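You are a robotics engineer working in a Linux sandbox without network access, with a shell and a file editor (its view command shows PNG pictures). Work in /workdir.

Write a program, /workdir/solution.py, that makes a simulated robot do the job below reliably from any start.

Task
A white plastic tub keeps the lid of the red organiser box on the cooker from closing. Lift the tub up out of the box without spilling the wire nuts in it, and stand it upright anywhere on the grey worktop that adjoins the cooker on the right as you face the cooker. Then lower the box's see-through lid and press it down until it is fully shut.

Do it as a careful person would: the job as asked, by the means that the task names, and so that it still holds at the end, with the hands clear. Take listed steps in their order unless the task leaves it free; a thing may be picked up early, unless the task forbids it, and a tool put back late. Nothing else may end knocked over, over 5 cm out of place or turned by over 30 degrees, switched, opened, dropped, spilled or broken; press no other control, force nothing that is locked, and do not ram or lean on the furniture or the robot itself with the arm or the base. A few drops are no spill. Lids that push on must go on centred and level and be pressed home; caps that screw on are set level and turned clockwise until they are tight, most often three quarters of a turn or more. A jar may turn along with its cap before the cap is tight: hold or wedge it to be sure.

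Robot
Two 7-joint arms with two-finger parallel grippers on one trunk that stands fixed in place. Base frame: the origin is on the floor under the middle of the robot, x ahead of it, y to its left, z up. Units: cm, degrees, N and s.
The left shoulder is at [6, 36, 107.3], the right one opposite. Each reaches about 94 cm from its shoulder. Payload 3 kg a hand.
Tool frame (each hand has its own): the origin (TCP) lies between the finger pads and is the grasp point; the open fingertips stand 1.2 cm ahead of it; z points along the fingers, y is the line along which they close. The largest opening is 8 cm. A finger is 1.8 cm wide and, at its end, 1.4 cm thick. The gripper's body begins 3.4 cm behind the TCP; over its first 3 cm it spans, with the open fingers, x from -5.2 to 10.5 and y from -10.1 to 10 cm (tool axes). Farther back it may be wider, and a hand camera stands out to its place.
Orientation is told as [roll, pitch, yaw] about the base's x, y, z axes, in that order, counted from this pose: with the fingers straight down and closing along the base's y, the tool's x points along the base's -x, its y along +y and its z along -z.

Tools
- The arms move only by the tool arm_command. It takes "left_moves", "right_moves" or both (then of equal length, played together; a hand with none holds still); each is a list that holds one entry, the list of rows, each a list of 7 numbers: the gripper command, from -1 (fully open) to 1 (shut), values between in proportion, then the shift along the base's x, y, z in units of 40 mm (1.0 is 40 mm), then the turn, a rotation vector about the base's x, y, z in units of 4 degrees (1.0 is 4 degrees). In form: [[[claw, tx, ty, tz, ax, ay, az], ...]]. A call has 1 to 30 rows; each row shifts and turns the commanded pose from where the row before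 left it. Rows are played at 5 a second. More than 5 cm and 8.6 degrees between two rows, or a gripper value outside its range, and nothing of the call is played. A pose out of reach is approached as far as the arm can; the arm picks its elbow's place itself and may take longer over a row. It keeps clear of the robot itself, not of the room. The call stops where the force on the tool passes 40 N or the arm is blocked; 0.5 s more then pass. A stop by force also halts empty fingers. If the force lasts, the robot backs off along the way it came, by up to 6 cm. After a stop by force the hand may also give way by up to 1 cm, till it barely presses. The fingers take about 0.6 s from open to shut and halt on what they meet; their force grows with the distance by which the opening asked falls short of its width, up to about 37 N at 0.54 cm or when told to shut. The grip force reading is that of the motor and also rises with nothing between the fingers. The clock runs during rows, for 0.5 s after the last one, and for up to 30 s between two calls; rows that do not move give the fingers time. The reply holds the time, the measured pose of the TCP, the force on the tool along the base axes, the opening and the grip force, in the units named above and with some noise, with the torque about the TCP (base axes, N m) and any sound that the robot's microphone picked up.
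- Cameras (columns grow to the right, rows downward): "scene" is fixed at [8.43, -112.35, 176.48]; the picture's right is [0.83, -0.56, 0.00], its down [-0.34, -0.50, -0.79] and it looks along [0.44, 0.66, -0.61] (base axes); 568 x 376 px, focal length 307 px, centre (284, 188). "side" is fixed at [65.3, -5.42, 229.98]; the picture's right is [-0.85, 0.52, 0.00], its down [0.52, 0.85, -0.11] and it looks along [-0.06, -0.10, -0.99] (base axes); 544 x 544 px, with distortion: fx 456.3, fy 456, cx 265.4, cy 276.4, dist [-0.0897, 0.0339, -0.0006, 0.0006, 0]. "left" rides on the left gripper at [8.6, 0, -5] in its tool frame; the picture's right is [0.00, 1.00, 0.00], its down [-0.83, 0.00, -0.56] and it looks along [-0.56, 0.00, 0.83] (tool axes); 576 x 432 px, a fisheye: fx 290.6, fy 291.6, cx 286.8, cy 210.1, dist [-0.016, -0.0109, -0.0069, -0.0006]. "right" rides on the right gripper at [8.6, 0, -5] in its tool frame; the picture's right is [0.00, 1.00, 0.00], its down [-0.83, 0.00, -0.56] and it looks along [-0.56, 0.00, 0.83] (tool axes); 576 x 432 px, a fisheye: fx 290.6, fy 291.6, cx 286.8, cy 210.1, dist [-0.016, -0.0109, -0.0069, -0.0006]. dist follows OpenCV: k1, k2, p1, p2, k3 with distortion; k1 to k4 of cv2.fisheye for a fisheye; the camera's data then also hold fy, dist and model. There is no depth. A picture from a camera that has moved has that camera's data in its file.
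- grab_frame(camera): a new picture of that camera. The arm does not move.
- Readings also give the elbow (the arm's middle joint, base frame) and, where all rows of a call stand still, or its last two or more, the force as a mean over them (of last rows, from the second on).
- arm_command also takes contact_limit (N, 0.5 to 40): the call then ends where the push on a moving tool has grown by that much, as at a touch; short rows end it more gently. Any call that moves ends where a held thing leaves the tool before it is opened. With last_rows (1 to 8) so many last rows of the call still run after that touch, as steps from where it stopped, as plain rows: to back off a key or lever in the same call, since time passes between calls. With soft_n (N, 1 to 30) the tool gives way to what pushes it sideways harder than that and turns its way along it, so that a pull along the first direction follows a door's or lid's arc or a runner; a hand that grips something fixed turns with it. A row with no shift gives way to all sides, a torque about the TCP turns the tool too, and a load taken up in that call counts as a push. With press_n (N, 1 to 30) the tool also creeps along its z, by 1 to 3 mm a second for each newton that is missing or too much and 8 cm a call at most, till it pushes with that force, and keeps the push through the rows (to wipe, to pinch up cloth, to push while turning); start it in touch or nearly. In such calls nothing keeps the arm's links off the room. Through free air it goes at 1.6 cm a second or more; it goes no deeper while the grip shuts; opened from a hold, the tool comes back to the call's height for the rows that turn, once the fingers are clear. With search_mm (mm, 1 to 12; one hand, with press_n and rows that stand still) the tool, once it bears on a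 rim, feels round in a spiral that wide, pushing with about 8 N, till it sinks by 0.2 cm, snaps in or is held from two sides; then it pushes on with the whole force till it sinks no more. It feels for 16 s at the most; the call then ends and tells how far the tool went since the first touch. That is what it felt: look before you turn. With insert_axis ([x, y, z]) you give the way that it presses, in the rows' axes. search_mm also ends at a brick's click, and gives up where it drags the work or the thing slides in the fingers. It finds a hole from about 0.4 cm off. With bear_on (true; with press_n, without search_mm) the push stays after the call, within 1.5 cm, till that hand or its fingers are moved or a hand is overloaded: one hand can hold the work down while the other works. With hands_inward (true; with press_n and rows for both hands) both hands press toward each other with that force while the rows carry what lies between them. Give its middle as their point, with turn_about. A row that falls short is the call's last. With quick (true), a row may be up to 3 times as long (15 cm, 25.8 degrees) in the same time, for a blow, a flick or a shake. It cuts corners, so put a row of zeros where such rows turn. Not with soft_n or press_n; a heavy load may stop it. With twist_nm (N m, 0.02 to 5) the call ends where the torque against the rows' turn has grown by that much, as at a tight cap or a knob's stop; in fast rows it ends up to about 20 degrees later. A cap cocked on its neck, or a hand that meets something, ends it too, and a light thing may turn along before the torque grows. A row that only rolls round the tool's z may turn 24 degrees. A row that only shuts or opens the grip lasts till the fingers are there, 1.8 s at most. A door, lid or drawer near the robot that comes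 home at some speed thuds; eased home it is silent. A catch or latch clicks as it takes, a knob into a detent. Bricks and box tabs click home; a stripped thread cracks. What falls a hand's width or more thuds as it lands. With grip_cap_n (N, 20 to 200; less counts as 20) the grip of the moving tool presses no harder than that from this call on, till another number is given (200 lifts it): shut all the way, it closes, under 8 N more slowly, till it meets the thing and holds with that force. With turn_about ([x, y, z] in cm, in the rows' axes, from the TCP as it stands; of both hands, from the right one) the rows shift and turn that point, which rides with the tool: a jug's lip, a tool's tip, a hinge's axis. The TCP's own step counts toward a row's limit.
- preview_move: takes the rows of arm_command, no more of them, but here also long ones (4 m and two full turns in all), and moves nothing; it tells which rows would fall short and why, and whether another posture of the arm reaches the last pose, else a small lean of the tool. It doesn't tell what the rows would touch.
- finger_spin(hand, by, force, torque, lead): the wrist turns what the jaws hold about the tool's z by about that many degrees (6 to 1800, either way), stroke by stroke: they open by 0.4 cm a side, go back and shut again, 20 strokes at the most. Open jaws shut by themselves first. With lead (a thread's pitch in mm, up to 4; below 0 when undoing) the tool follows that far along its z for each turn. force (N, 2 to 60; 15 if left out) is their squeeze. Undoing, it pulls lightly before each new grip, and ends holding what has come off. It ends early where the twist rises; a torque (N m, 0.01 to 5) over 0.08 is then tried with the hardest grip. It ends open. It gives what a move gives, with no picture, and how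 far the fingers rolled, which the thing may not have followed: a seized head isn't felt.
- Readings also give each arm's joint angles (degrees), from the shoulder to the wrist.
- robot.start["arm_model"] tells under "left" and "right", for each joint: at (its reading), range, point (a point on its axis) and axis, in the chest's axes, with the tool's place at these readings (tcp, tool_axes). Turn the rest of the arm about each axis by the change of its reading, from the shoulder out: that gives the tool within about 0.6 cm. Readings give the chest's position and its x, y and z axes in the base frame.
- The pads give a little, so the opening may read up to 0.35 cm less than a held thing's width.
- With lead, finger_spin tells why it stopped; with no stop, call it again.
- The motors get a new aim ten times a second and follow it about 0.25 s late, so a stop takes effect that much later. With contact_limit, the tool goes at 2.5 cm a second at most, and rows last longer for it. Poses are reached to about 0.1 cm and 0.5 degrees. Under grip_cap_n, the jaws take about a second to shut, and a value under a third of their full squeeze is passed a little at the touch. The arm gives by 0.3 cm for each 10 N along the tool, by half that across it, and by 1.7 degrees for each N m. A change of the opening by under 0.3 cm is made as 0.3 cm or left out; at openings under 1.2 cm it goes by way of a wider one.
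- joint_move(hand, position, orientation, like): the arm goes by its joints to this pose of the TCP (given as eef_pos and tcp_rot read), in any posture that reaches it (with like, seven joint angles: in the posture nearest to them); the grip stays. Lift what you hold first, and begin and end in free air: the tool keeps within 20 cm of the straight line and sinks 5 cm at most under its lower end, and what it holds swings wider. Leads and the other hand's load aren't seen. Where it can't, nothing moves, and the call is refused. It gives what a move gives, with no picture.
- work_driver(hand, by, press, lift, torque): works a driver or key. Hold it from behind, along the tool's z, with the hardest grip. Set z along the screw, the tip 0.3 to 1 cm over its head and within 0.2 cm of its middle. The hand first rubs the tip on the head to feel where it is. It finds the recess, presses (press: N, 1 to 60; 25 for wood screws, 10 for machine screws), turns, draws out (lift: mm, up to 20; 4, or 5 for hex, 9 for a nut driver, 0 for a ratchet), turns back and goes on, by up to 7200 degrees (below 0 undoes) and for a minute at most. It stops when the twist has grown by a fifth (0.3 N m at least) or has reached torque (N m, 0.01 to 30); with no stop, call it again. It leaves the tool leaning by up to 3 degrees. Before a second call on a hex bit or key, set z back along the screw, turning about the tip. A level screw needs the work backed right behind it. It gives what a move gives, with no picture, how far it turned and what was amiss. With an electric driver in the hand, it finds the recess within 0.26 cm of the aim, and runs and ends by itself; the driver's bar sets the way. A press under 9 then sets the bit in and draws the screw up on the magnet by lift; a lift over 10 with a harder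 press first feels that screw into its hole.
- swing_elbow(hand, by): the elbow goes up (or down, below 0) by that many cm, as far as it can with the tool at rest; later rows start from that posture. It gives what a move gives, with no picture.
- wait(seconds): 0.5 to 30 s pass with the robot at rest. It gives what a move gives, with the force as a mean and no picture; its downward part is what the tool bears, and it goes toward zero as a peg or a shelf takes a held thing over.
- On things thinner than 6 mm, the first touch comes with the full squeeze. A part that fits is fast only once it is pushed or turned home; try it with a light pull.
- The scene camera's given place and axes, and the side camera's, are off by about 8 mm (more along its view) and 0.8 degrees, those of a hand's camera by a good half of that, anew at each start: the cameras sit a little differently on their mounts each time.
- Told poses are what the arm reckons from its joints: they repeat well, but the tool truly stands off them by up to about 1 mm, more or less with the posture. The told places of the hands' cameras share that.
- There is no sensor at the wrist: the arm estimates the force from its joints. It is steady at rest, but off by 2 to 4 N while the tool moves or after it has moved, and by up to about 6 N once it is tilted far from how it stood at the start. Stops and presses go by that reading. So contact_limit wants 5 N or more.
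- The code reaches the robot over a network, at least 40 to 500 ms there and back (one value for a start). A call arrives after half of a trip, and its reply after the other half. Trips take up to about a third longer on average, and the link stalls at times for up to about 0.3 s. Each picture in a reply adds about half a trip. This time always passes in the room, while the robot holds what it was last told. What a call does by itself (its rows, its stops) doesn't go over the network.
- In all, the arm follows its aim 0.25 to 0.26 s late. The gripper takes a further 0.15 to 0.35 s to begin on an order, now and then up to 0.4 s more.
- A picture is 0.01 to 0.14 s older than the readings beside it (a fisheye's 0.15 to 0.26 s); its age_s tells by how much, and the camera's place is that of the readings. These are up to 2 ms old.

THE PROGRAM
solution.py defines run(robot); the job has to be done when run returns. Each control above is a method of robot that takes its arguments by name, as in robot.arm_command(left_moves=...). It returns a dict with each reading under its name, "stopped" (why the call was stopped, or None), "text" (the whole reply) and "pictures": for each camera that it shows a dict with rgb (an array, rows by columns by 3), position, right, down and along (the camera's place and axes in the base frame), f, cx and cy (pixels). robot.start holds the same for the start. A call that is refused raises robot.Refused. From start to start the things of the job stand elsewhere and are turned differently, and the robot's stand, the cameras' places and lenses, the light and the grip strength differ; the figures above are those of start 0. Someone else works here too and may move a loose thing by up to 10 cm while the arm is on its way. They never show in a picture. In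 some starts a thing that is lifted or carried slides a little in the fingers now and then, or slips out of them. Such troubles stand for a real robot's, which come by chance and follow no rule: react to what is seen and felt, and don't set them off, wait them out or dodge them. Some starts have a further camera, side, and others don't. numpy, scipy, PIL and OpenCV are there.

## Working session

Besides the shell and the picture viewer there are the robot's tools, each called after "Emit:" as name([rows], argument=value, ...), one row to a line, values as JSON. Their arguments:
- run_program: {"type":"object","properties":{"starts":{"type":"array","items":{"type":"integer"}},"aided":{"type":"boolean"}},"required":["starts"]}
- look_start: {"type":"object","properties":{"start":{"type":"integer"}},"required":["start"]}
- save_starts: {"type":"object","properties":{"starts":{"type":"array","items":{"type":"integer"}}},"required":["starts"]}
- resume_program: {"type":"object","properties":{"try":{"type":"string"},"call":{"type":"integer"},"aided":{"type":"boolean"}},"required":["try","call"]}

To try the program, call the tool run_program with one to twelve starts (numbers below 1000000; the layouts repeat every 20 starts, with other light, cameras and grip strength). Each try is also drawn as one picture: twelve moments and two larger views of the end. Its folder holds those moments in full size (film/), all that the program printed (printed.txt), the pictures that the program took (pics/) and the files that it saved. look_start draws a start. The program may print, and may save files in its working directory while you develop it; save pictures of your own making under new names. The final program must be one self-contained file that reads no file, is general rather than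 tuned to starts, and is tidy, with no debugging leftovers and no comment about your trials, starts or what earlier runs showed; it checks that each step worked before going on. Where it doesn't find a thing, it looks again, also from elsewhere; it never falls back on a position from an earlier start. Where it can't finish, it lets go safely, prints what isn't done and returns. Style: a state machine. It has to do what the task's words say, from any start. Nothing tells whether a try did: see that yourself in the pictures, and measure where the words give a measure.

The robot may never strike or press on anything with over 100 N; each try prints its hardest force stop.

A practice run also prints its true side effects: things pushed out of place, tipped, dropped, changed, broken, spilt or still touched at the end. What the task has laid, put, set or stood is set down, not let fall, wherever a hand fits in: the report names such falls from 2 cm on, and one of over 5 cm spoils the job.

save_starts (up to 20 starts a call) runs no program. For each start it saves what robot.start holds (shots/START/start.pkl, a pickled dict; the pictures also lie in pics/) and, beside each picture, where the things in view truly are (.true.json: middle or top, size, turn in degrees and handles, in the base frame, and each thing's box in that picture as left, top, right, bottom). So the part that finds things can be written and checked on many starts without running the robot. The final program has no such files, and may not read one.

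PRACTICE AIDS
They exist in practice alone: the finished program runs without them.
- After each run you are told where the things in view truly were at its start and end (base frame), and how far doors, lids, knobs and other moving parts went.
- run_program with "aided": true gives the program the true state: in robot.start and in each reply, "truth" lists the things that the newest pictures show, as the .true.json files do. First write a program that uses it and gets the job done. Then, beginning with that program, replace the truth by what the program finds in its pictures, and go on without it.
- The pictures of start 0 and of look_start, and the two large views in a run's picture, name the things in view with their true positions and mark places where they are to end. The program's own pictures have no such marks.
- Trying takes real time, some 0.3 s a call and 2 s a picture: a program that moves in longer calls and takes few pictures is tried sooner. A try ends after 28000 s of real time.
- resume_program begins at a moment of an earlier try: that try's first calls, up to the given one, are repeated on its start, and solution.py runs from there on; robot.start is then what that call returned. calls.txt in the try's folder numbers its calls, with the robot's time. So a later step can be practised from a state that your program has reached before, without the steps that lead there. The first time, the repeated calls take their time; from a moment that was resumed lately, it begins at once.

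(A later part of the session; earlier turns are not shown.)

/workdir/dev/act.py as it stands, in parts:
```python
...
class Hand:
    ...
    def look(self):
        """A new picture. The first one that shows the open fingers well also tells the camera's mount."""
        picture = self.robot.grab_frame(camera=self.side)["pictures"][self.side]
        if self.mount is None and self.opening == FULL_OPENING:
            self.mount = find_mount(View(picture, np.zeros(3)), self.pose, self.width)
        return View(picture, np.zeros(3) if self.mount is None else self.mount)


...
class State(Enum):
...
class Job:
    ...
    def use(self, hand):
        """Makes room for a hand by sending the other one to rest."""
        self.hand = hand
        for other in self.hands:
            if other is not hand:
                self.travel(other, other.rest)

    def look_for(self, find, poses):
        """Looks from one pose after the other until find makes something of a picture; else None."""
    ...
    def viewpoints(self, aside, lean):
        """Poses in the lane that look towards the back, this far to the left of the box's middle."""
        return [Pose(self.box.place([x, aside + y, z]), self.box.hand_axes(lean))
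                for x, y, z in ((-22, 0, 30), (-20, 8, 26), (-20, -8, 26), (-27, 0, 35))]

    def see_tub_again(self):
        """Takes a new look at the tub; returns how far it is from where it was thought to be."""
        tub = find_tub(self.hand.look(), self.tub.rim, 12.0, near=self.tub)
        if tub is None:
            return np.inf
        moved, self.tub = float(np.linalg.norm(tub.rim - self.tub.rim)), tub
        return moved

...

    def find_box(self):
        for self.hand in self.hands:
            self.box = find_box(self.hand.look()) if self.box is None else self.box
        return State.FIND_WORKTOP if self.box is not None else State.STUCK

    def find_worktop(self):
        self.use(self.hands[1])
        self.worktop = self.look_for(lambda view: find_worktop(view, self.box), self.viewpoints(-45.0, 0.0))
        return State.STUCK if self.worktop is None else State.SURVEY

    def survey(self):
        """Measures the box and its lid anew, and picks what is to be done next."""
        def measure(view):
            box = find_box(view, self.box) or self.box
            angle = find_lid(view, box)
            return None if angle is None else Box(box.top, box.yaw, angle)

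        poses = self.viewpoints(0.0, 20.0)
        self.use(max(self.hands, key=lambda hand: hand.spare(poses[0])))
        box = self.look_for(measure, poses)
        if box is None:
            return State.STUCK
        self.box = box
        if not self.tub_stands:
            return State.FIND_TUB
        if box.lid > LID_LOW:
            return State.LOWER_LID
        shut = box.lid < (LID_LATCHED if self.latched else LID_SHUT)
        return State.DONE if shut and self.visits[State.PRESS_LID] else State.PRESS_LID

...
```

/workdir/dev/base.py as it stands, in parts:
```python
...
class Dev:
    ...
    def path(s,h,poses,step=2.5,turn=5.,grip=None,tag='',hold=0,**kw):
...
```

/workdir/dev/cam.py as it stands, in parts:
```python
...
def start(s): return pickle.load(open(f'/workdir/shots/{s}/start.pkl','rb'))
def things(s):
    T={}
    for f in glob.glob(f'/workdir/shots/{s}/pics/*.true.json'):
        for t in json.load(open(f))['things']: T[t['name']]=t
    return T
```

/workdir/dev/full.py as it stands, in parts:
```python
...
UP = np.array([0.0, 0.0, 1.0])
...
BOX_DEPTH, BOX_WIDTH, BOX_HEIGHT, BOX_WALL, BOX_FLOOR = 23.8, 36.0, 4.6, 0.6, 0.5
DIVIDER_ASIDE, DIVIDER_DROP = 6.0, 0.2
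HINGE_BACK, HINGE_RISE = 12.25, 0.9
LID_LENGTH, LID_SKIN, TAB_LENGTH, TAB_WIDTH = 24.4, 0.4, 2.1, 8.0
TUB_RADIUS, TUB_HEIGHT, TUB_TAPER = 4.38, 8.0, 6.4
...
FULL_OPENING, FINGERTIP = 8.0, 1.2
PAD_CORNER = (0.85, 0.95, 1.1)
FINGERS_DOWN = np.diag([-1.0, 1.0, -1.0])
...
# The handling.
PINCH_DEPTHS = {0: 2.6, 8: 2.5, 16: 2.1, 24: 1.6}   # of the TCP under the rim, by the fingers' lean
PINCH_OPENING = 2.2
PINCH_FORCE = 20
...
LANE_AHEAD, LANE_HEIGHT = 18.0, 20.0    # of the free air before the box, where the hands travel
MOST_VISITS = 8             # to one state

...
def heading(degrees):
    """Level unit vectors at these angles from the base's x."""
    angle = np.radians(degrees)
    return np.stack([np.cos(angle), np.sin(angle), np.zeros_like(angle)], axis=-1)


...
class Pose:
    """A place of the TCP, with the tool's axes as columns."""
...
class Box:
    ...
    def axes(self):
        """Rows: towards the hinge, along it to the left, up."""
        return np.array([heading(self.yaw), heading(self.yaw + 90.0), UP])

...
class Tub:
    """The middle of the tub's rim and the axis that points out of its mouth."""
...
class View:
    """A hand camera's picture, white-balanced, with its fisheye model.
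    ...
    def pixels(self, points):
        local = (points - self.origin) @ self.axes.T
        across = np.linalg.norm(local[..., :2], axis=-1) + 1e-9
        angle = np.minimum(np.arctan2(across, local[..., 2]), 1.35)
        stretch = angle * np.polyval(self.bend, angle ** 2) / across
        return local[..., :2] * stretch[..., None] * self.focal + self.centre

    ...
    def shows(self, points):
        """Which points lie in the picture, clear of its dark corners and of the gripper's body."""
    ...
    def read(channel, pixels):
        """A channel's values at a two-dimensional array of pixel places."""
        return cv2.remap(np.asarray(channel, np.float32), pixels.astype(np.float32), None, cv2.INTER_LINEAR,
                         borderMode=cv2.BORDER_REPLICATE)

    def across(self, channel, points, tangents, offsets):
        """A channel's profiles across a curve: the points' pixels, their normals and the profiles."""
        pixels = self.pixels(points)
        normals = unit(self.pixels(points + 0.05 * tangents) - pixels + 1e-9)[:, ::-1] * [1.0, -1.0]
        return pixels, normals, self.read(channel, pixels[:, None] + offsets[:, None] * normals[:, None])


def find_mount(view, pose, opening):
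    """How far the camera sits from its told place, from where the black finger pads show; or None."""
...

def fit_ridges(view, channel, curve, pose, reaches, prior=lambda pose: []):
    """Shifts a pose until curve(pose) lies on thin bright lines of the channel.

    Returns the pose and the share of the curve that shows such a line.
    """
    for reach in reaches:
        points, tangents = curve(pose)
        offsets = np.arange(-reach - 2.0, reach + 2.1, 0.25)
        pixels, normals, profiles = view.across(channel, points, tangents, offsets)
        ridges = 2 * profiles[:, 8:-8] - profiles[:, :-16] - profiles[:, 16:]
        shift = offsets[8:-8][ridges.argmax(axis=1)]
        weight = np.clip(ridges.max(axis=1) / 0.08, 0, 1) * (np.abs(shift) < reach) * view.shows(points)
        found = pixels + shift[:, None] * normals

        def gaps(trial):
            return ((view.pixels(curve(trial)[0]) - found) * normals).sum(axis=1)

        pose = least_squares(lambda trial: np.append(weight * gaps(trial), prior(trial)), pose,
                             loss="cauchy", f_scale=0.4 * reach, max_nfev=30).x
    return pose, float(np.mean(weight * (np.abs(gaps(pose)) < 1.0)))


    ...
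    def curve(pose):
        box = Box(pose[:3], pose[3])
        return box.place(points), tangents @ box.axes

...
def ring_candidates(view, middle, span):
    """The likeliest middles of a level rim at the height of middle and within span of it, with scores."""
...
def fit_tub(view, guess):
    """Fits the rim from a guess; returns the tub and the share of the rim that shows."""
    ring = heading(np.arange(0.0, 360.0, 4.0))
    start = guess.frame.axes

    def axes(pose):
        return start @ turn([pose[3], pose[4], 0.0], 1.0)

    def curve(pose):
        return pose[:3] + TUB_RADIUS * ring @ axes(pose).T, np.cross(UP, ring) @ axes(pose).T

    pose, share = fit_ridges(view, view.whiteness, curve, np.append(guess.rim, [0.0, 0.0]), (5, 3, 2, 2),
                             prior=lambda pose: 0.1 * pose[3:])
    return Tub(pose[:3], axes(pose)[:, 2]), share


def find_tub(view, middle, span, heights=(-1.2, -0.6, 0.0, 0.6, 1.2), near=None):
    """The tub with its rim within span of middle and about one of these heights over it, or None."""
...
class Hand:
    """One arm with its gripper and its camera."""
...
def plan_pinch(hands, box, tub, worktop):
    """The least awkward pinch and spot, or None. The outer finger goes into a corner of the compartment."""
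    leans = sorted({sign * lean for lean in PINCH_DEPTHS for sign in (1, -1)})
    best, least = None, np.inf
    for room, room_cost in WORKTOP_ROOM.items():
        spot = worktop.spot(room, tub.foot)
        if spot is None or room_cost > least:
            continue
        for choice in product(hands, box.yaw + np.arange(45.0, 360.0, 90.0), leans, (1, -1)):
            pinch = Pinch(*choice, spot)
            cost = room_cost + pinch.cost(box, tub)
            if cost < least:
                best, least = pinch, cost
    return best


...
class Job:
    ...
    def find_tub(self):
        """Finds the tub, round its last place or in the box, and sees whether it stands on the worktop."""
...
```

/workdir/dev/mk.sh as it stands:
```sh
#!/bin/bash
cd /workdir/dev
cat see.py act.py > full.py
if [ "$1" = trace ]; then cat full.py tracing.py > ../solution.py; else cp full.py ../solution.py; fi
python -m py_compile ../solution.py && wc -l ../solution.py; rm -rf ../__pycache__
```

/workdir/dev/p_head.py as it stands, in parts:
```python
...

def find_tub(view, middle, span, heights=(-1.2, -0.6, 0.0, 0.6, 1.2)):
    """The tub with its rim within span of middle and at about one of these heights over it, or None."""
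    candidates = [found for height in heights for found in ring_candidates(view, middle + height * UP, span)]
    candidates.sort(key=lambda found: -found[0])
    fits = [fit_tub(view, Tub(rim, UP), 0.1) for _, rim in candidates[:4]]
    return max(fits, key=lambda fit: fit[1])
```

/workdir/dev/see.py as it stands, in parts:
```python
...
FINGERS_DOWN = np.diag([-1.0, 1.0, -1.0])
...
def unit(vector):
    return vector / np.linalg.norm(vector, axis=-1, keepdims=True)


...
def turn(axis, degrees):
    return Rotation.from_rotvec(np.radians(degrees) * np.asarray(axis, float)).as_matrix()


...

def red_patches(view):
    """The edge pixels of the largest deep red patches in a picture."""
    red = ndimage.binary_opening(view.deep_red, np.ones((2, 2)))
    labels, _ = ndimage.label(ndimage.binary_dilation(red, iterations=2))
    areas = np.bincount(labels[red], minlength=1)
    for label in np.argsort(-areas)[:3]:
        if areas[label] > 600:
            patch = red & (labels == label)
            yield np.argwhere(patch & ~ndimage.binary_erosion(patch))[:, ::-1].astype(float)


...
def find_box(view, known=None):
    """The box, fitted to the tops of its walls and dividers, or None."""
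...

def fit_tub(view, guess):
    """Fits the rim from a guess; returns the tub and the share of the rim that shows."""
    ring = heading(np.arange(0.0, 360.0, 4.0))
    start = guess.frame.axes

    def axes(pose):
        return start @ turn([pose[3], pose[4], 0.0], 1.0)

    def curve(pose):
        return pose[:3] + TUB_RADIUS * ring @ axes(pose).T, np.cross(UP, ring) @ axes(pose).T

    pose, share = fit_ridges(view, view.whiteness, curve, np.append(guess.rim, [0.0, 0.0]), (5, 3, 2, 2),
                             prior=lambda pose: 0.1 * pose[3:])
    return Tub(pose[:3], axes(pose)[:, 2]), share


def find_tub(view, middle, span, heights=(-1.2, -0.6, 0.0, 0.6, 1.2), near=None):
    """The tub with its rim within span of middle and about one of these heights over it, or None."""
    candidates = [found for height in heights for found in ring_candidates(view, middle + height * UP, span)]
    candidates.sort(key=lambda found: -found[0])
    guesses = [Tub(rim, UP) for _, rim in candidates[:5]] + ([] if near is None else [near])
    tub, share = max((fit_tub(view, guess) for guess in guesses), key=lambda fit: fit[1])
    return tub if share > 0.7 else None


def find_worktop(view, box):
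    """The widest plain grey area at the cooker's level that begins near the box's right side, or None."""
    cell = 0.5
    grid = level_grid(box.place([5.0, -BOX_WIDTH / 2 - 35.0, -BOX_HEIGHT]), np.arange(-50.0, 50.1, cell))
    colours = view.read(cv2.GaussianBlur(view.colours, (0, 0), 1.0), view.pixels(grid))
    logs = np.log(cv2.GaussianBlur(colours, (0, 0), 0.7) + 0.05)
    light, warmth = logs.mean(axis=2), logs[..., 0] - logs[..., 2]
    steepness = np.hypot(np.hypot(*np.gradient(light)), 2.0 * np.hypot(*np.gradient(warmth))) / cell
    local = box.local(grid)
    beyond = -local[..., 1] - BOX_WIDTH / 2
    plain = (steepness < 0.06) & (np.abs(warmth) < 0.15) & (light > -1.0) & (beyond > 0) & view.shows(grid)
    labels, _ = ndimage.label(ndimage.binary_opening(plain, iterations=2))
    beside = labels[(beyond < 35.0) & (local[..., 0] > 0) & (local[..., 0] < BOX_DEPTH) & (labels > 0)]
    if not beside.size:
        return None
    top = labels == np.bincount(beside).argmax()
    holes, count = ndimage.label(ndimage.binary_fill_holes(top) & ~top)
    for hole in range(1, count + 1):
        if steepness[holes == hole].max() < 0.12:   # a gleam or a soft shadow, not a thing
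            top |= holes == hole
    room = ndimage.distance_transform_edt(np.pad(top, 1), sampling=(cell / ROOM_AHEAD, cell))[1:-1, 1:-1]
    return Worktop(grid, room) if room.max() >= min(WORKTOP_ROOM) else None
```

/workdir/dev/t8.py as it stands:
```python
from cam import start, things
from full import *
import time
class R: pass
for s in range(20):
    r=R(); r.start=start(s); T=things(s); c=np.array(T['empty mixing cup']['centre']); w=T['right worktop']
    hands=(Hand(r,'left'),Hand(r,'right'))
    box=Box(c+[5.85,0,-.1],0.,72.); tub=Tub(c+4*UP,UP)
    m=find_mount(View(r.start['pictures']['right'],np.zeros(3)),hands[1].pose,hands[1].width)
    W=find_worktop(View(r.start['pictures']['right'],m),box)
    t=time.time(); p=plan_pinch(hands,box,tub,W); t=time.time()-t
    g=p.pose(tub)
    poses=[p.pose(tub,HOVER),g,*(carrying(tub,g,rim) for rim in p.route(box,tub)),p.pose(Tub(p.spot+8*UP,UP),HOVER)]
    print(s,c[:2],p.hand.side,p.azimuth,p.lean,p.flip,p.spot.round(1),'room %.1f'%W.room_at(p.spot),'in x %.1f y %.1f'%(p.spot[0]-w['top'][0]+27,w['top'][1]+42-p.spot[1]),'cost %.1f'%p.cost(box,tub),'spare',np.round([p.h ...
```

Emit:
run_program(starts=[102,109,43,107,106], aided=true)

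```text
start 102: the program ran to its end; ended at 35 s after 12 calls; force stops 0; side effects: tint cup is still touched; picture: runs/023_start102/film.png
truly, at the start (base frame, cm): empty mixing cup middle [63.0, 15.0, 97.2], turned 0.0 degrees; right worktop top [88.0, -60.0, 92.2], turned 0.0 degrees; screw organiser lid middle [77.2, 15.0, 110.0], turned to 72.0 degrees (shut 0.0, open 100.0)
truly, at the end (base frame, cm): empty mixing cup middle [38.9, -42.2, 133.9], turned 1.0 degrees; right worktop top [88.0, -60.0, 92.2], turned 0.0 degrees; screw organiser lid middle [77.2, 15.0, 110.0], turned to 72.0 degrees (shut 0.0, open 100.0); wire nut middle [37.9, -43.5, 131.5], turned 1.0 degrees; wire nut middle [37.7, -41.1, 131.4], turned 3.0 degrees; wire nut middle [40.3, -43.4, 131.6], turned 2.0 degrees; wire nut middle [40.1, -41.0, 131.5], turned 2.0 degrees
truly, parts that move: screw organiser lid turns from 0 (shut) to 100 (open) degrees: 72 at the start, 72 to 72 on the way, 72 at the end; range front right knob turns from 180 (shut) to 0 (open) degrees: 180 at the start, 180 to 180 on the way, 180 at the end; range oven dial turns from 0 (shut) to 260 (open) degrees: 0 at the start, 0 to 0 on the way, 0 at the end

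start 109: the program ran to its end; ended at 37 s after 12 calls; force stops 0; side effects: tint cup is still touched; picture: runs/023_start109/film.png
truly, at the start (base frame, cm): empty mixing cup middle [68.0, 30.0, 97.2], turned 0.0 degrees; right worktop top [93.0, -45.0, 92.2], turned 0.0 degrees; screw organiser lid middle [82.2, 30.0, 110.0], turned to 72.0 degrees (shut 0.0, open 100.0)
truly, at the end (base frame, cm): empty mixing cup middle [38.9, 42.2, 133.8], turned 0.0 degrees; right worktop top [93.0, -45.0, 92.2], turned 0.0 degrees; screw organiser lid middle [82.2, 30.0, 110.0], turned to 72.0 degrees (shut 0.0, open 100.0); wire nut middle [37.7, 43.3, 131.4], turned 0.0 degrees; wire nut middle [37.7, 41.0, 131.4], turned 0.0 degrees; wire nut middle [40.1, 43.3, 131.4], turned 0.0 degrees; wire nut middle [40.1, 41.0, 131.4], turned 0.0 degrees
truly, parts that move: screw organiser lid turns from 0 (shut) to 100 (open) degrees: 72 at the start, 72 to 72 on the way, 72 at the end; range front right knob turns from 180 (shut) to 0 (open) degrees: 180 at the start, 180 to 180 on the way, 180 at the end; range oven dial turns from 0 (shut) to 260 (open) degrees: 0 at the start, 0 to 0 on the way, 0 at the end

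start 43: the program ran to its end; ended at 37 s after 12 calls; force stops 0; side effects: tint cup is still touched; picture: runs/023_start43/film.png
truly, at the start (base frame, cm): empty mixing cup middle [65.4, 25.0, 97.2], turned 0.0 degrees; right worktop top [93.0, -50.0, 92.2], turned 0.0 degrees; screw organiser lid middle [79.6, 25.0, 110.0], turned to 71.9 degrees (shut 0.0, open 100.0)
truly, at the end (base frame, cm): empty mixing cup middle [39.0, 42.2, 133.9], turned -4.0 degrees; right worktop top [93.0, -50.0, 92.2], turned 0.0 degrees; screw organiser lid middle [79.6, 25.0, 110.0], turned to 71.9 degrees (shut 0.0, open 100.0); wire nut middle [38.0, 43.6, 131.5], turned -4.0 degrees; wire nut middle [37.9, 41.2, 131.4], turned -4.0 degrees; wire nut middle [40.4, 43.4, 131.7], turned -4.0 degrees; wire nut middle [40.3, 41.0, 131.5], turned -4.0 degrees
truly, parts that move: screw organiser lid turns from 0 (shut) to 100 (open) degrees: 71.9 at the start, 71.9 to 71.9 on the way, 71.9 at the end; range front right knob turns from 180 (shut) to 0 (open) degrees: 180 at the start, 180 to 180 on the way, 180 at the end; range oven dial turns from 0 (shut) to 260 (open) degrees: 0 at the start, 0 to 0 on the way, 0 at the end

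start 107: the program ran to its end; ended at 27 s after 9 calls; force stops 0; side effects: wire nut tipped; wire nut tipped; wire nut tipped; wire nut was pushed out of place; wire nut was pushed out of place; wire nut was pushed out of place; picture: runs/023_start107/film.png
truly, at the start (base frame, cm): empty mixing cup middle [64.7, 20.0, 97.2], turned 0.0 degrees; right worktop top [93.0, -55.0, 92.2], turned 0.0 degrees; screw organiser lid middle [78.9, 20.0, 110.0], turned to 71.9 degrees (shut 0.0, open 100.0)
truly, at the end (base frame, cm): empty mixing cup middle [38.8, -42.1, 133.9], turned 4.0 degrees; right worktop top [93.0, -55.0, 92.2], turned 0.0 degrees; screw organiser lid middle [78.9, 20.0, 110.0], turned to 71.9 degrees (shut 0.0, open 100.0); wire nut middle [40.4, -43.3, 130.8], turned -41.0 degrees; wire nut middle [40.4, -41.2, 130.9], turned -44.0 degrees
truly, parts that move: screw organiser lid turns from 0 (shut) to 100 (open) degrees: 71.9 at the start, 71.9 to 71.9 on the way, 71.9 at the end; range front right knob turns from 180 (shut) to 0 (open) degrees: 180 at the start, 180 to 180 on the way, 180 at the end

start 106: the program ran to its end; ended at 35 s after 12 calls; force stops 0; side effects: tint cup is still touched; picture: runs/023_start106/film.png
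truly, at the start (base frame, cm): empty mixing cup middle [64.3, 25.0, 97.2], turned 0.0 degrees; right worktop top [93.0, -50.0, 92.2], turned 0.0 degrees; screw organiser lid middle [78.5, 25.0, 110.0], turned to 71.9 degrees (shut 0.0, open 100.0)
truly, at the end (base frame, cm): empty mixing cup middle [38.9, 42.2, 133.9], turned -6.0 degrees; right worktop top [93.0, -50.0, 92.2], turned 0.0 degrees; screw organiser lid middle [78.5, 25.0, 110.0], turned to 71.9 degrees (shut 0.0, open 100.0); wire nut middle [37.9, 43.5, 131.5], turned -4.0 degrees; wire nut middle [37.7, 41.1, 131.4], turned -5.0 degrees; wire nut middle [40.3, 43.4, 131.6], turned -5.0 degrees; wire nut middle [40.1, 40.9, 131.5], turned -5.0 degrees
truly, parts that move: screw organiser lid turns from 0 (shut) to 100 (open) degrees: 71.9 at the start, 71.9 to 71.9 on the way, 71.9 at the end; range oven dial turns from 0 (shut) to 260 (open) degrees: 0 at the start, 0 to 0 on the way, 0 at the end
```

```bash
cd /workdir/runs; tail -n 30 023_*/exp.txt
```

```text
==> 023_start102/exp.txt <==
(45, 2.7, 1.6, 200, 0) right off 0.11
shut 16.9 w 0.43 rel 2.92 2.74 -1.4 t 1 | -1.3,-1.1 1.1,-1.2 -1.3,1.3 1.1,1.2
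end 30.0 w 0.43 rel 2.94 2.81 -1.34 t 1 | -1.3,-1.2 1.1,-1.2 -1.3,1.2 1.1,1.2

==> 023_start106/exp.txt <==
(45, 2.7, 1.6, 200, 0) left off 0.05
shut 15.7 w 0.41 rel 2.8 -2.91 -1.36 t 1 | -1.2,1.2 -1.2,-1.2 1.2,1.2 1.2,-1.2
4 28.7 w 0.3 rel 2.8 -2.9 -1.31 t 3 | -0.9,1.4 -1.2,-1.0 1.5,1.2 1.3,-1.2
end 28.7 w 0.3 rel 2.8 -2.9 -1.31 t 3 | -0.9,1.4 -1.2,-1.0 1.5,1.2 1.3,-1.2

==> 023_start107/exp.txt <==
(45, 2.7, 1.6, 200, 0) right off 0.11
shut 16.2 w 0.34 rel 2.76 2.93 -1.17 t 1 | -1.1,-1.3 -1.1,1.1 1.3,-1.3 1.3,1.1
0 18.6 w 0.34 rel 2.77 2.89 -1.3 t 1 | -0.9,-0.8 1.6,-1.1X -0.6,1.5X 1.6,1.0X
end 18.6 w 0.34 rel 2.77 2.89 -1.3 t 1 | -0.9,-0.8 1.6,-1.1X -0.6,1.5X 1.6,1.0X

==> 023_start109/exp.txt <==
(45, 2.7, 1.6, 200, 0) left off 0.11
shut 17.3 w 0.4 rel 2.84 -2.83 -1.3 t 1 | -1.2,1.1 -1.2,-1.2 1.2,1.1 1.2,-1.2
end 30.7 w 0.4 rel 2.83 -2.84 -1.34 t 1 | -1.2,1.2 -1.2,-1.2 1.2,1.1 1.2,-1.2

==> 023_start43/exp.txt <==
(45, 2.7, 1.6, 200, 0) left off 0.03
shut 16.9 w 0.38 rel 2.8 -2.89 -1.35 t 0 | -1.1,1.2 -1.2,-1.2 1.3,1.2 1.2,-1.2
1 22.1 w 0.35 rel 2.87 -2.86 -1.28 t 3 | -1.0,1.3 -1.1,-1.1 1.4,1.2 1.2,-1.2
end 30.3 w 0.35 rel 2.83 -2.87 -1.26 t 3 | -1.0,1.4 -1.1,-1.0 1.4,1.2 1.3,-1.2
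```

```bash
cd /workdir/dev; ./mk.sh trace >/dev/null; cat > t9.py <<'E'
from full import *
import pickle,glob,json,re,sys
from cam import things
END={'019_start102':(70.3,-27.4),'019_start106':(72.5,-13.4),'019_start107':(75.2,-22.0),'019_start109':(73.4,-9.3),'019_start43':(72.8,-14.1),'019_start110':(75.0,-22.1),'020_start107':(75.0,-22.0),'020_start109':(74.0,-9.2),'020_start43':(72.6,-14.0)}
def cases():
    for run in END:
        log=pickle.load(open(f'/workdir/runs/{run}/log.pkl','rb')); s=int(run.split('start')[1])
        c=np.array(things(s%20)['empty mixing cup']['centre'])+4*UP
        names=[x[1] for x in log if x[0]=='state']
        k=0; pend=[]
        for x in log:
            if x[0]=='look': pend.append(x); continue
            if x[1]=='find_tub' and x[2]=='APPROACH_TUB': yield run,'far',pend[-1],c
            if x[1]=='approach_tub': yield run,'lane',pend[0],c; yield run,'hover',pend[-1],c
            if x[1]=='find_tub' and x[2]=='SURVEY': yield run,'after',pend[0],np.array([*END[run],100.2])
            pend=[]
def view(x): return View(x[2]['pictures'][x[1]],x[3])
if __name__=='__main__':
  for kind in ('far','lane','hover','after'):
    E=[]
    for run,k,x,c in cases():
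        if k!=kind: continue
        v=view(x); t,sh=fit_tub(v,Tub(c+[.2,-.1,.1],UP))
        e=(t.rim-c); ax=x[5]; E.append([e@ax[:,0],e@ax[:,1]*(1 if (c-x[4])@ax[:,1]>0 else -1),e[2],t.tilt,sh])
    E=np.array(E); print(kind,'mean',E.mean(0).round(2),'sd',E.std(0).round(2),'minshare',E[:,4].min().round(2))
E
python t9.py; python - <<'E'
import sys; sys.path.insert(0,'/workdir/dev')
import os; os.chdir('/workdir/dev')
from t9 import *
ims=[]
for run,k,x,c in cases():
    if k in('hover','after') and run in('019_start102','019_start109','020_start43'):
        v=view(x); ring=heading(np.arange(0,360,2.)); rad=np.arange(-1.0,1.01,0.02)
        P=c+(4.38+rad)[:,None,None]*ring[None]
        im=v.read(v.whiteness,v.pixels(P)); im=np.clip(im*200,0,255).astype(np.uint8); im=cv2.cvtColor(cv2.resize(im,None,fx=3,fy=2),cv2.COLOR_GRAY2BGR)
        im[101,::6]=(0,0,255); ims.append(im)
cv2.imwrite('/workdir/v/z.png',np.vstack([np.hstack(ims[i:i+2]) for i in range(0,6,2)]))
E
```

```text
far mean [ 0.04 -0.13 -0.28  0.43  1.  ] sd [0.1  0.13 0.11 0.21 0.  ] minshare 0.99
lane mean [ 0.09 -0.01 -0.13  0.49  1.  ] sd [0.05 0.09 0.1  0.13 0.  ] minshare 0.99
hover mean [0.11 0.   0.05 1.1  0.77] sd [0.1  0.09 0.08 0.79 0.3 ] minshare 0.21
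after mean [ 0.07 -0.   -0.02  1.48  0.82] sd [0.07 0.09 0.06 1.32 0.17] minshare 0.52
```

View /workdir/v/z.png

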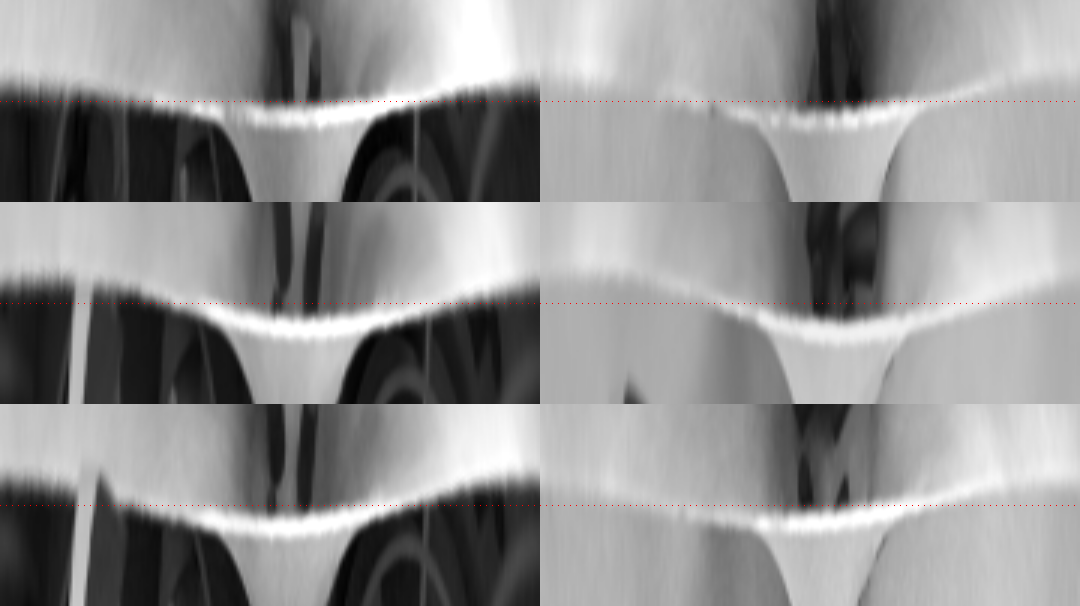

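```bash
cd /workdir/dev; cat > t10.py <<'E'
from t9 import *
from cam import start
class R: pass
M=[]
for s in range(20):
    r=R(); r.start=start(s)
    for side in ('left','right'):
        h=Hand(r,side); m=find_mount(View(r.start['pictures'][side],np.zeros(3)),h.pose,h.width)
        if m is not None: M.append(m)
M=np.array(M); print(len(M),M.mean(0).round(3),M.std(0).round(3))
for run,k,x,c in cases():
    if k!='hover': continue
    out=[]
    for m in (x[3],np.zeros(3)):
        v=View(x[2]['pictures'][x[1]],m); t=find_tub(v,c,3.0); out.append(((t.rim-c)@v.axes.T).round(2))
    print(run,x[1],'mount',x[3].round(2),'err cam',out[0],'nomount',out[1], 'dist %.1f'%np.linalg.norm(c-v.origin))
E
python t10.py
```

```text
40 [ 0.014 -0.056  0.011] [0.288 0.236 0.536]
019_start102 right mount [ 0.03 -0.51 -0.42] err cam [ 0.09 -0.11 -0.04] nomount [0.06 0.4  0.38] dist 13.8
019_start106 left mount [ 0.09  0.03 -0.24] err cam [ 0.01 -0.08 -0.08] nomount [-0.08 -0.11  0.15] dist 14.1
019_start107 right mount [ 0.15  0.3  -0.96] err cam [-0.02 -0.09 -0.16] nomount [-0.16 -0.38  0.8 ] dist 14.2
019_start109 left mount [-0.15 -0.12 -0.36] err cam [ 0.09 -0.21 -0.13] nomount [ 0.24 -0.09  0.23] dist 14.2
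019_start43 left mount [-0.24  0.21  0.24] err cam [ 0.13 -0.14 -0.04] nomount [ 0.37 -0.35 -0.28] dist 14.2
019_start110 right mount [ 0.42 -0.45  0.27] err cam [ 0.01  0.03 -0.07] nomount [-0.41  0.48 -0.34] dist 14.4
020_start107 right mount [ 0.15  0.3  -0.96] err cam [-0.02 -0.15 -0.06] nomount [-0.16 -0.45  0.9 ] dist 14.3
020_start109 left mount [-0.15 -0.12 -0.36] err cam [ 0.08 -0.2  -0.13] nomount [ 0.23 -0.09  0.23] dist 14.2
020_start43 left mount [-0.21  0.21  0.24] err cam [ 0.16 -0.14 -0.04] nomount [ 0.37 -0.35 -0.28] dist 14.1
```

```bash
cd /workdir/dev; cat > t11.py <<'E'
from t9 import *
import full
seen=set(); D=[]
for f in sorted(glob.glob('/workdir/runs/*/log.pkl'),reverse=True):
    run=f.split('/')[-2]; s=int(run.split('start')[1])
    log=pickle.load(open(f,'rb')); c=np.array(things(s%20)['empty mixing cup']['centre'])+4*UP
    pend=[]; first={}
    for x in log:
        if x[0]=='look':
            pend.append(x); first.setdefault(x[1],x); continue
        if x[1]=='approach_tub' and x[2]=='PINCH_TUB':
            h=pend[-1]
            if (s,h[1]) not in seen and first[h[1]][6]>7.5: seen.add((s,h[1])); D.append((run,first[h[1]],pend[0],h,c))
            break
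        pend=[]
print(len(D))
for pc in ((0.85,0.95,1.1),(0.75,0.95,1.1)):
    full.PAD_CORNER=pc; E=[];L=[]
    for run,f,l,h,c in D:
        m=find_mount(View(f[2]['pictures'][f[1]],np.zeros(3)),Pose(f[4],f[5]),f[6])
        for x,out in((h,E),(l,L)):
            t=find_tub(View(x[2]['pictures'][x[1]],m),c,3.0)
            if t is not None: out.append((t.rim-c)@x[5])
    E=np.array(E);L=np.array(L); print(pc,len(E),'hover',E.mean(0).round(3),E.std(0).round(3),'lane',L.mean(0).round(3),L.std(0).round(3))
E
python t11.py
```

```text
16
(0.85, 0.95, 1.1) 16 hover [0.097 0.004 0.018] [0.075 0.078 0.074] lane [ 0.073 -0.08   0.095] [0.102 0.111 0.071]
(0.75, 0.95, 1.1) 16 hover [0.001 0.004 0.013] [0.073 0.078 0.075] lane [-0.026 -0.081  0.096] [0.106 0.112 0.076]
```

```bash
cd /workdir/dev; python - <<'E'
s=open('see.py').read()
s=s.replace("PAD_CORNER = (0.85, 0.95, 1.1)","PAD_CORNER = (0.75, 0.95, 1.1)")
s=s.replace("PINCH_DEPTHS = {0: 2.6,","PINCH_DEPTHS = {0: 2.7,").replace("PINCH_OPENING = 2.2","PINCH_OPENING = 1.8")
s=s.replace("DIVIDER_ASIDE, DIVIDER_DROP = 6.0, 0.2\n","DIVIDER_ASIDE, DIVIDER_DROP = 6.0, 0.2\nCORNERS = (47.0, 133.0, 227.0, 313.0)   # of a compartment, as seen from its middle\n")
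s=s.replace('''def fit_ridges(view, channel, curve, pose, reaches, prior=lambda pose: []):
    """Shifts a pose until curve(pose) lies on thin bright lines of the channel.

    Returns the pose and the share of the curve that shows such a line.
    """
    for reach in reaches:
        points, tangents = curve(pose)
        offsets = np.arange(-reach - 2.0, reach + 2.1, 0.25)
        pixels, normals, profiles = view.across(channel, points, tangents, offsets)
        ridges = 2 * profiles[:, 8:-8] - profiles[:, :-16] - profiles[:, 16:]
        shift = offsets[8:-8][ridges.argmax(axis=1)]
        weight = np.clip(ridges.max(axis=1) / 0.08, 0, 1) * (np.abs(shift) < reach) * view.shows(points)
        found = pixels + shift[:, None] * normals

        def gaps(trial):
            return ((view.pixels(curve(trial)[0]) - found) * normals).sum(axis=1)
''','''def fit_ridges(view, channel, curve, pose, reaches, zoom=1.0, prior=lambda pose: []):
    """Shifts a pose until curve(pose) lies on bright lines of the channel, some two times zoom pixels wide.

    Returns the pose and the share of the curve that shows such a line.
    """
    for reach in reaches:
        points, tangents = curve(pose)
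        offsets = np.arange(-reach - 2.0, reach + 2.1, 0.25)
        pixels, normals, profiles = view.across(channel, points, tangents, zoom * offsets)
        ridges = 2 * profiles[:, 8:-8] - profiles[:, :-16] - profiles[:, 16:]
        shift = offsets[8:-8][ridges.argmax(axis=1)]
        weight = np.clip(ridges.max(axis=1) / 0.08, 0, 1) * (np.abs(shift) < reach) * view.shows(points)
        found = pixels + zoom * shift[:, None] * normals

        def gaps(trial):
            return ((view.pixels(curve(trial)[0]) - found) * normals).sum(axis=1) / zoom
''')
s=s.replace('''    pose, share = fit_ridges(view, view.whiteness, curve, np.append(guess.rim, [0.0, 0.0]), (5, 3, 2, 2),
                             prior=lambda pose: 0.1 * pose[3:])''','''    zoom = max(1.0, ZOOMK / np.linalg.norm(guess.rim - view.origin))
    pose, share = fit_ridges(view, view.whiteness, curve, np.append(guess.rim, [0.0, 0.0]), (5, 3, 2, 2), zoom,
                             prior=lambda pose: 0.1 * pose[3:])''')
s=s.replace("MOST_VISITS = 8 ","ZOOMK = 24.0\nMOST_VISITS = 8 ")
open('see.py','w').write(s)
a=open('act.py').read()
a=a.replace("box.yaw + np.arange(45.0, 360.0, 90.0)","box.yaw + np.array(CORNERS)")
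open('act.py','w').write(a)
E
./mk.sh trace; cat > t12.py <<'E'
from t9 import *
import full
C=list(cases())
def m2(x): 
    v=View(x[2]['pictures'][x[1]],x[3]); return View(x[2]['pictures'][x[1]],x[3]+v.axes@(-0.1*x[5][:,0]))
for z in (1,20,25,32):
  full.ZOOMK=z
  for kind in ('lane','hover','after'):
    E=[]
    for run,k,x,c in C:
        if k!=kind: continue
        v=m2(x); cand=[f for h in (-1.2,-.6,0,.6,1.2) for f in ring_candidates(v,c+[1,-.5,h],12)]; cand.sort(key=lambda f:-f[0])
        fits=[fit_tub(v,Tub(r,UP)) for _,r in cand]
        t,sh=max(fits[:5],key=lambda f:f[1]); wrong=max([f[1] for f in fits if np.linalg.norm(f[0].rim-c)>1.0],default=0)
        E.append([*((t.rim-c)@x[5]),t.tilt,sh,wrong])
    E=np.array(E); print(z,kind,'mean',E.mean(0).round(2),'sd',E.std(0)[:3].round(2),'minshare',E[:,4].min().round(2),'maxwrong',E[:,5].max().round(2))
E
python t12.py
```

```text
919 ../solution.py
1 lane mean [-0.01  0.01  0.12  0.47  1.    0.55] sd [0.05 0.09 0.09] minshare 1.0 maxwrong 0.6
1 hover mean [ 0.05  0.06 -0.    0.76  0.94  0.51] sd [0.06 0.06 0.05] minshare 0.87 maxwrong 0.56
1 after mean [0.03 0.06 0.01 0.65 0.95 0.4 ] sd [0.06 0.07 0.04] minshare 0.89 maxwrong 0.54
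20 lane mean [-0.01  0.01  0.12  0.47  1.    0.55] sd [0.05 0.09 0.09] minshare 1.0 maxwrong 0.6
20 hover mean [0.04 0.06 0.03 0.69 0.96 0.57] sd [0.06 0.06 0.05] minshare 0.9 maxwrong 0.64
20 after mean [0.03 0.06 0.02 0.61 0.97 0.48] sd [0.06 0.07 0.05] minshare 0.9 maxwrong 0.59
25 lane mean [-0.01  0.01  0.12  0.47  1.    0.55] sd [0.05 0.09 0.09] minshare 1.0 maxwrong 0.6
25 hover mean [0.03 0.05 0.05 0.67 0.97 0.6 ] sd [0.06 0.06 0.05] minshare 0.92 maxwrong 0.66
25 after mean [0.02 0.06 0.04 0.61 0.97 0.49] sd [0.06 0.07 0.05] minshare 0.92 maxwrong 0.6
32 lane mean [-0.02  0.    0.15  0.46  1.    0.58] sd [0.05 0.09 0.09] minshare 0.99 maxwrong 0.64
32 hover mean [0.02 0.05 0.09 0.67 0.98 0.65] sd [0.06 0.05 0.05] minshare 0.92 maxwrong 0.74
32 after mean [0.02 0.06 0.05 0.56 0.97 0.53] sd [0.06 0.07 0.05] minshare 0.92 maxwrong 0.67
```

```bash
cd /workdir/dev; python - <<'E'
s=open('see.py').read(); o=open('see_v1.py').read()
def part(t,a,b): return t[t.index(a):t.index(b)]
s=s.replace(part(s,'def fit_ridges','def red_patches'),part(o,'def fit_ridges','def red_patches'))
s=s.replace(part(s,'def fit_tub','def find_tub'),part(o,'def fit_tub','def find_tub'))
s=s.replace("ZOOMK = 24.0\n","")
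s=s.replace(part(s,'def find_tub','def find_worktop'),'''def find_tub(view, middle, span, heights=(-1.2, -0.6, 0.0, 0.6, 1.2)):
    """The tub with its rim within span of middle and about one of these heights over it, or None.

    Where no level rim is found, leaning ones are tried.
    """
    candidates = [found for height in heights for found in ring_candidates(view, middle + height * UP, span)]
    rims = [rim for _, rim in sorted(candidates, key=lambda found: -found[0])]
    leaning = unit(UP + 0.35 * heading(np.arange(0.0, 360.0, 60.0)))
    for guesses in (product(rims[:5], [UP]), product(rims[:3], leaning)):
        tub, share = max((fit_tub(view, Tub(*guess)) for guess in guesses), key=lambda fit: fit[1])
        if share > 0.72:
            return tub
    return None


''')
open('see.py','w').write(s)

a=open('act.py').read()
a=a.replace("tub = find_tub(self.hand.look(), self.tub.rim, 12.0, near=self.tub)","tub = find_tub(self.hand.look(), self.tub.rim, 12.0)")
a=a.replace(part(a,'    def find_box(self)','    def survey'),'''    def find_box(self):
        """Looks for the box from where each hand is, then from its rest, turned to either side."""
        self.box = None
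        for hand in self.hands:
            self.hand = hand
            around = [Pose(hand.rest.point, turn(UP, yaw) @ turn([0, 1, 0], -20.0) @ FINGERS_DOWN)
                      for yaw in (0.0, 35.0, -35.0)]
            self.box = self.look_for(find_box, [hand.pose, *around])
            if self.box is not None:
                return State.FIND_WORKTOP if self.worktop is None else State.SURVEY
        return State.STUCK

    def find_worktop(self):
        self.use(self.hands[1])
        self.worktop = self.look_for(lambda view: find_worktop(view, self.box), self.viewpoints(-45.0, 0.0))
        return State.STUCK if self.worktop is None else State.SURVEY

''')
a=a.replace('''        box = self.look_for(measure, poses)
        if box is None:
            return State.STUCK
''','''        box = self.look_for(measure, poses)
        if box is None:
            return State.FIND_BOX if self.visits[State.FIND_BOX] < 3 else State.STUCK
''')
open('act.py','w').write(a)
E
./mk.sh trace; python t8.py | awk '{print $1,$4,$5,$6,$7,$8,$9,$10,$11,$12,$13,$14,$15,$16,$17,$18,$19}' | sed -n '1,14p'
```

```text
930 ../solution.py
0 right 227.0 0 -1 [ 69.8 -22. 92.5] room 16.0 in x 8.8 y 9.0 cost
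1 left 133.0 0 1 [ 70.4 -12. 92.5] room 16.0 in x 9.3 y 9.0 cost
2 right 227.0 0 -1 [ 70.4 -26.5 92.5] room 16.0 in x 9.3 y 8.5 cost
3 ] left 133.0 0 1 [ 72.8 -13.5 92.5] room 12.5 in x 6.8 y 5.5
4 right 227.0 0 -1 [ 70.4 -21.5 92.5] room 16.0 in x 9.3 y 8.5 cost
5 right 227.0 0 -1 [ 69.8 -22. 92.5] room 16.0 in x 8.8 y 9.0 cost
6 ] left 133.0 0 1 [ 73.1 -14. 92.5] room 12.5 in x 7.1 y 6.0
7 ] right 227.0 0 -1 [ 74.6 -22. 92.5] room 16.0 in x 8.5 y 9.0
8 ] right 227.0 0 -1 [ 70.6 -22.5 92.5] room 16.1 in x 9.5 y 9.5
9 left 133.0 0 1 [ 73.8 -10. 92.5] room 14.0 in x 7.8 y 7.0 cost
10 right 227.0 0 -1 [ 75.4 -22. 92.5] room 16.0 in x 9.3 y 9.0 cost
11 right 227.0 0 -1 [ 71.4 -22. 92.5] room 16.0 in x 10.3 y 9.0 cost
12 ] right 133.0 0 1 [ 70.4 -32. 92.5] room 16.0 in x 9.5 y 9.0
13 left 133.0 0 1 [ 72.8 -13.5 92.5] room 12.5 in x 6.8 y 5.5 cost
```

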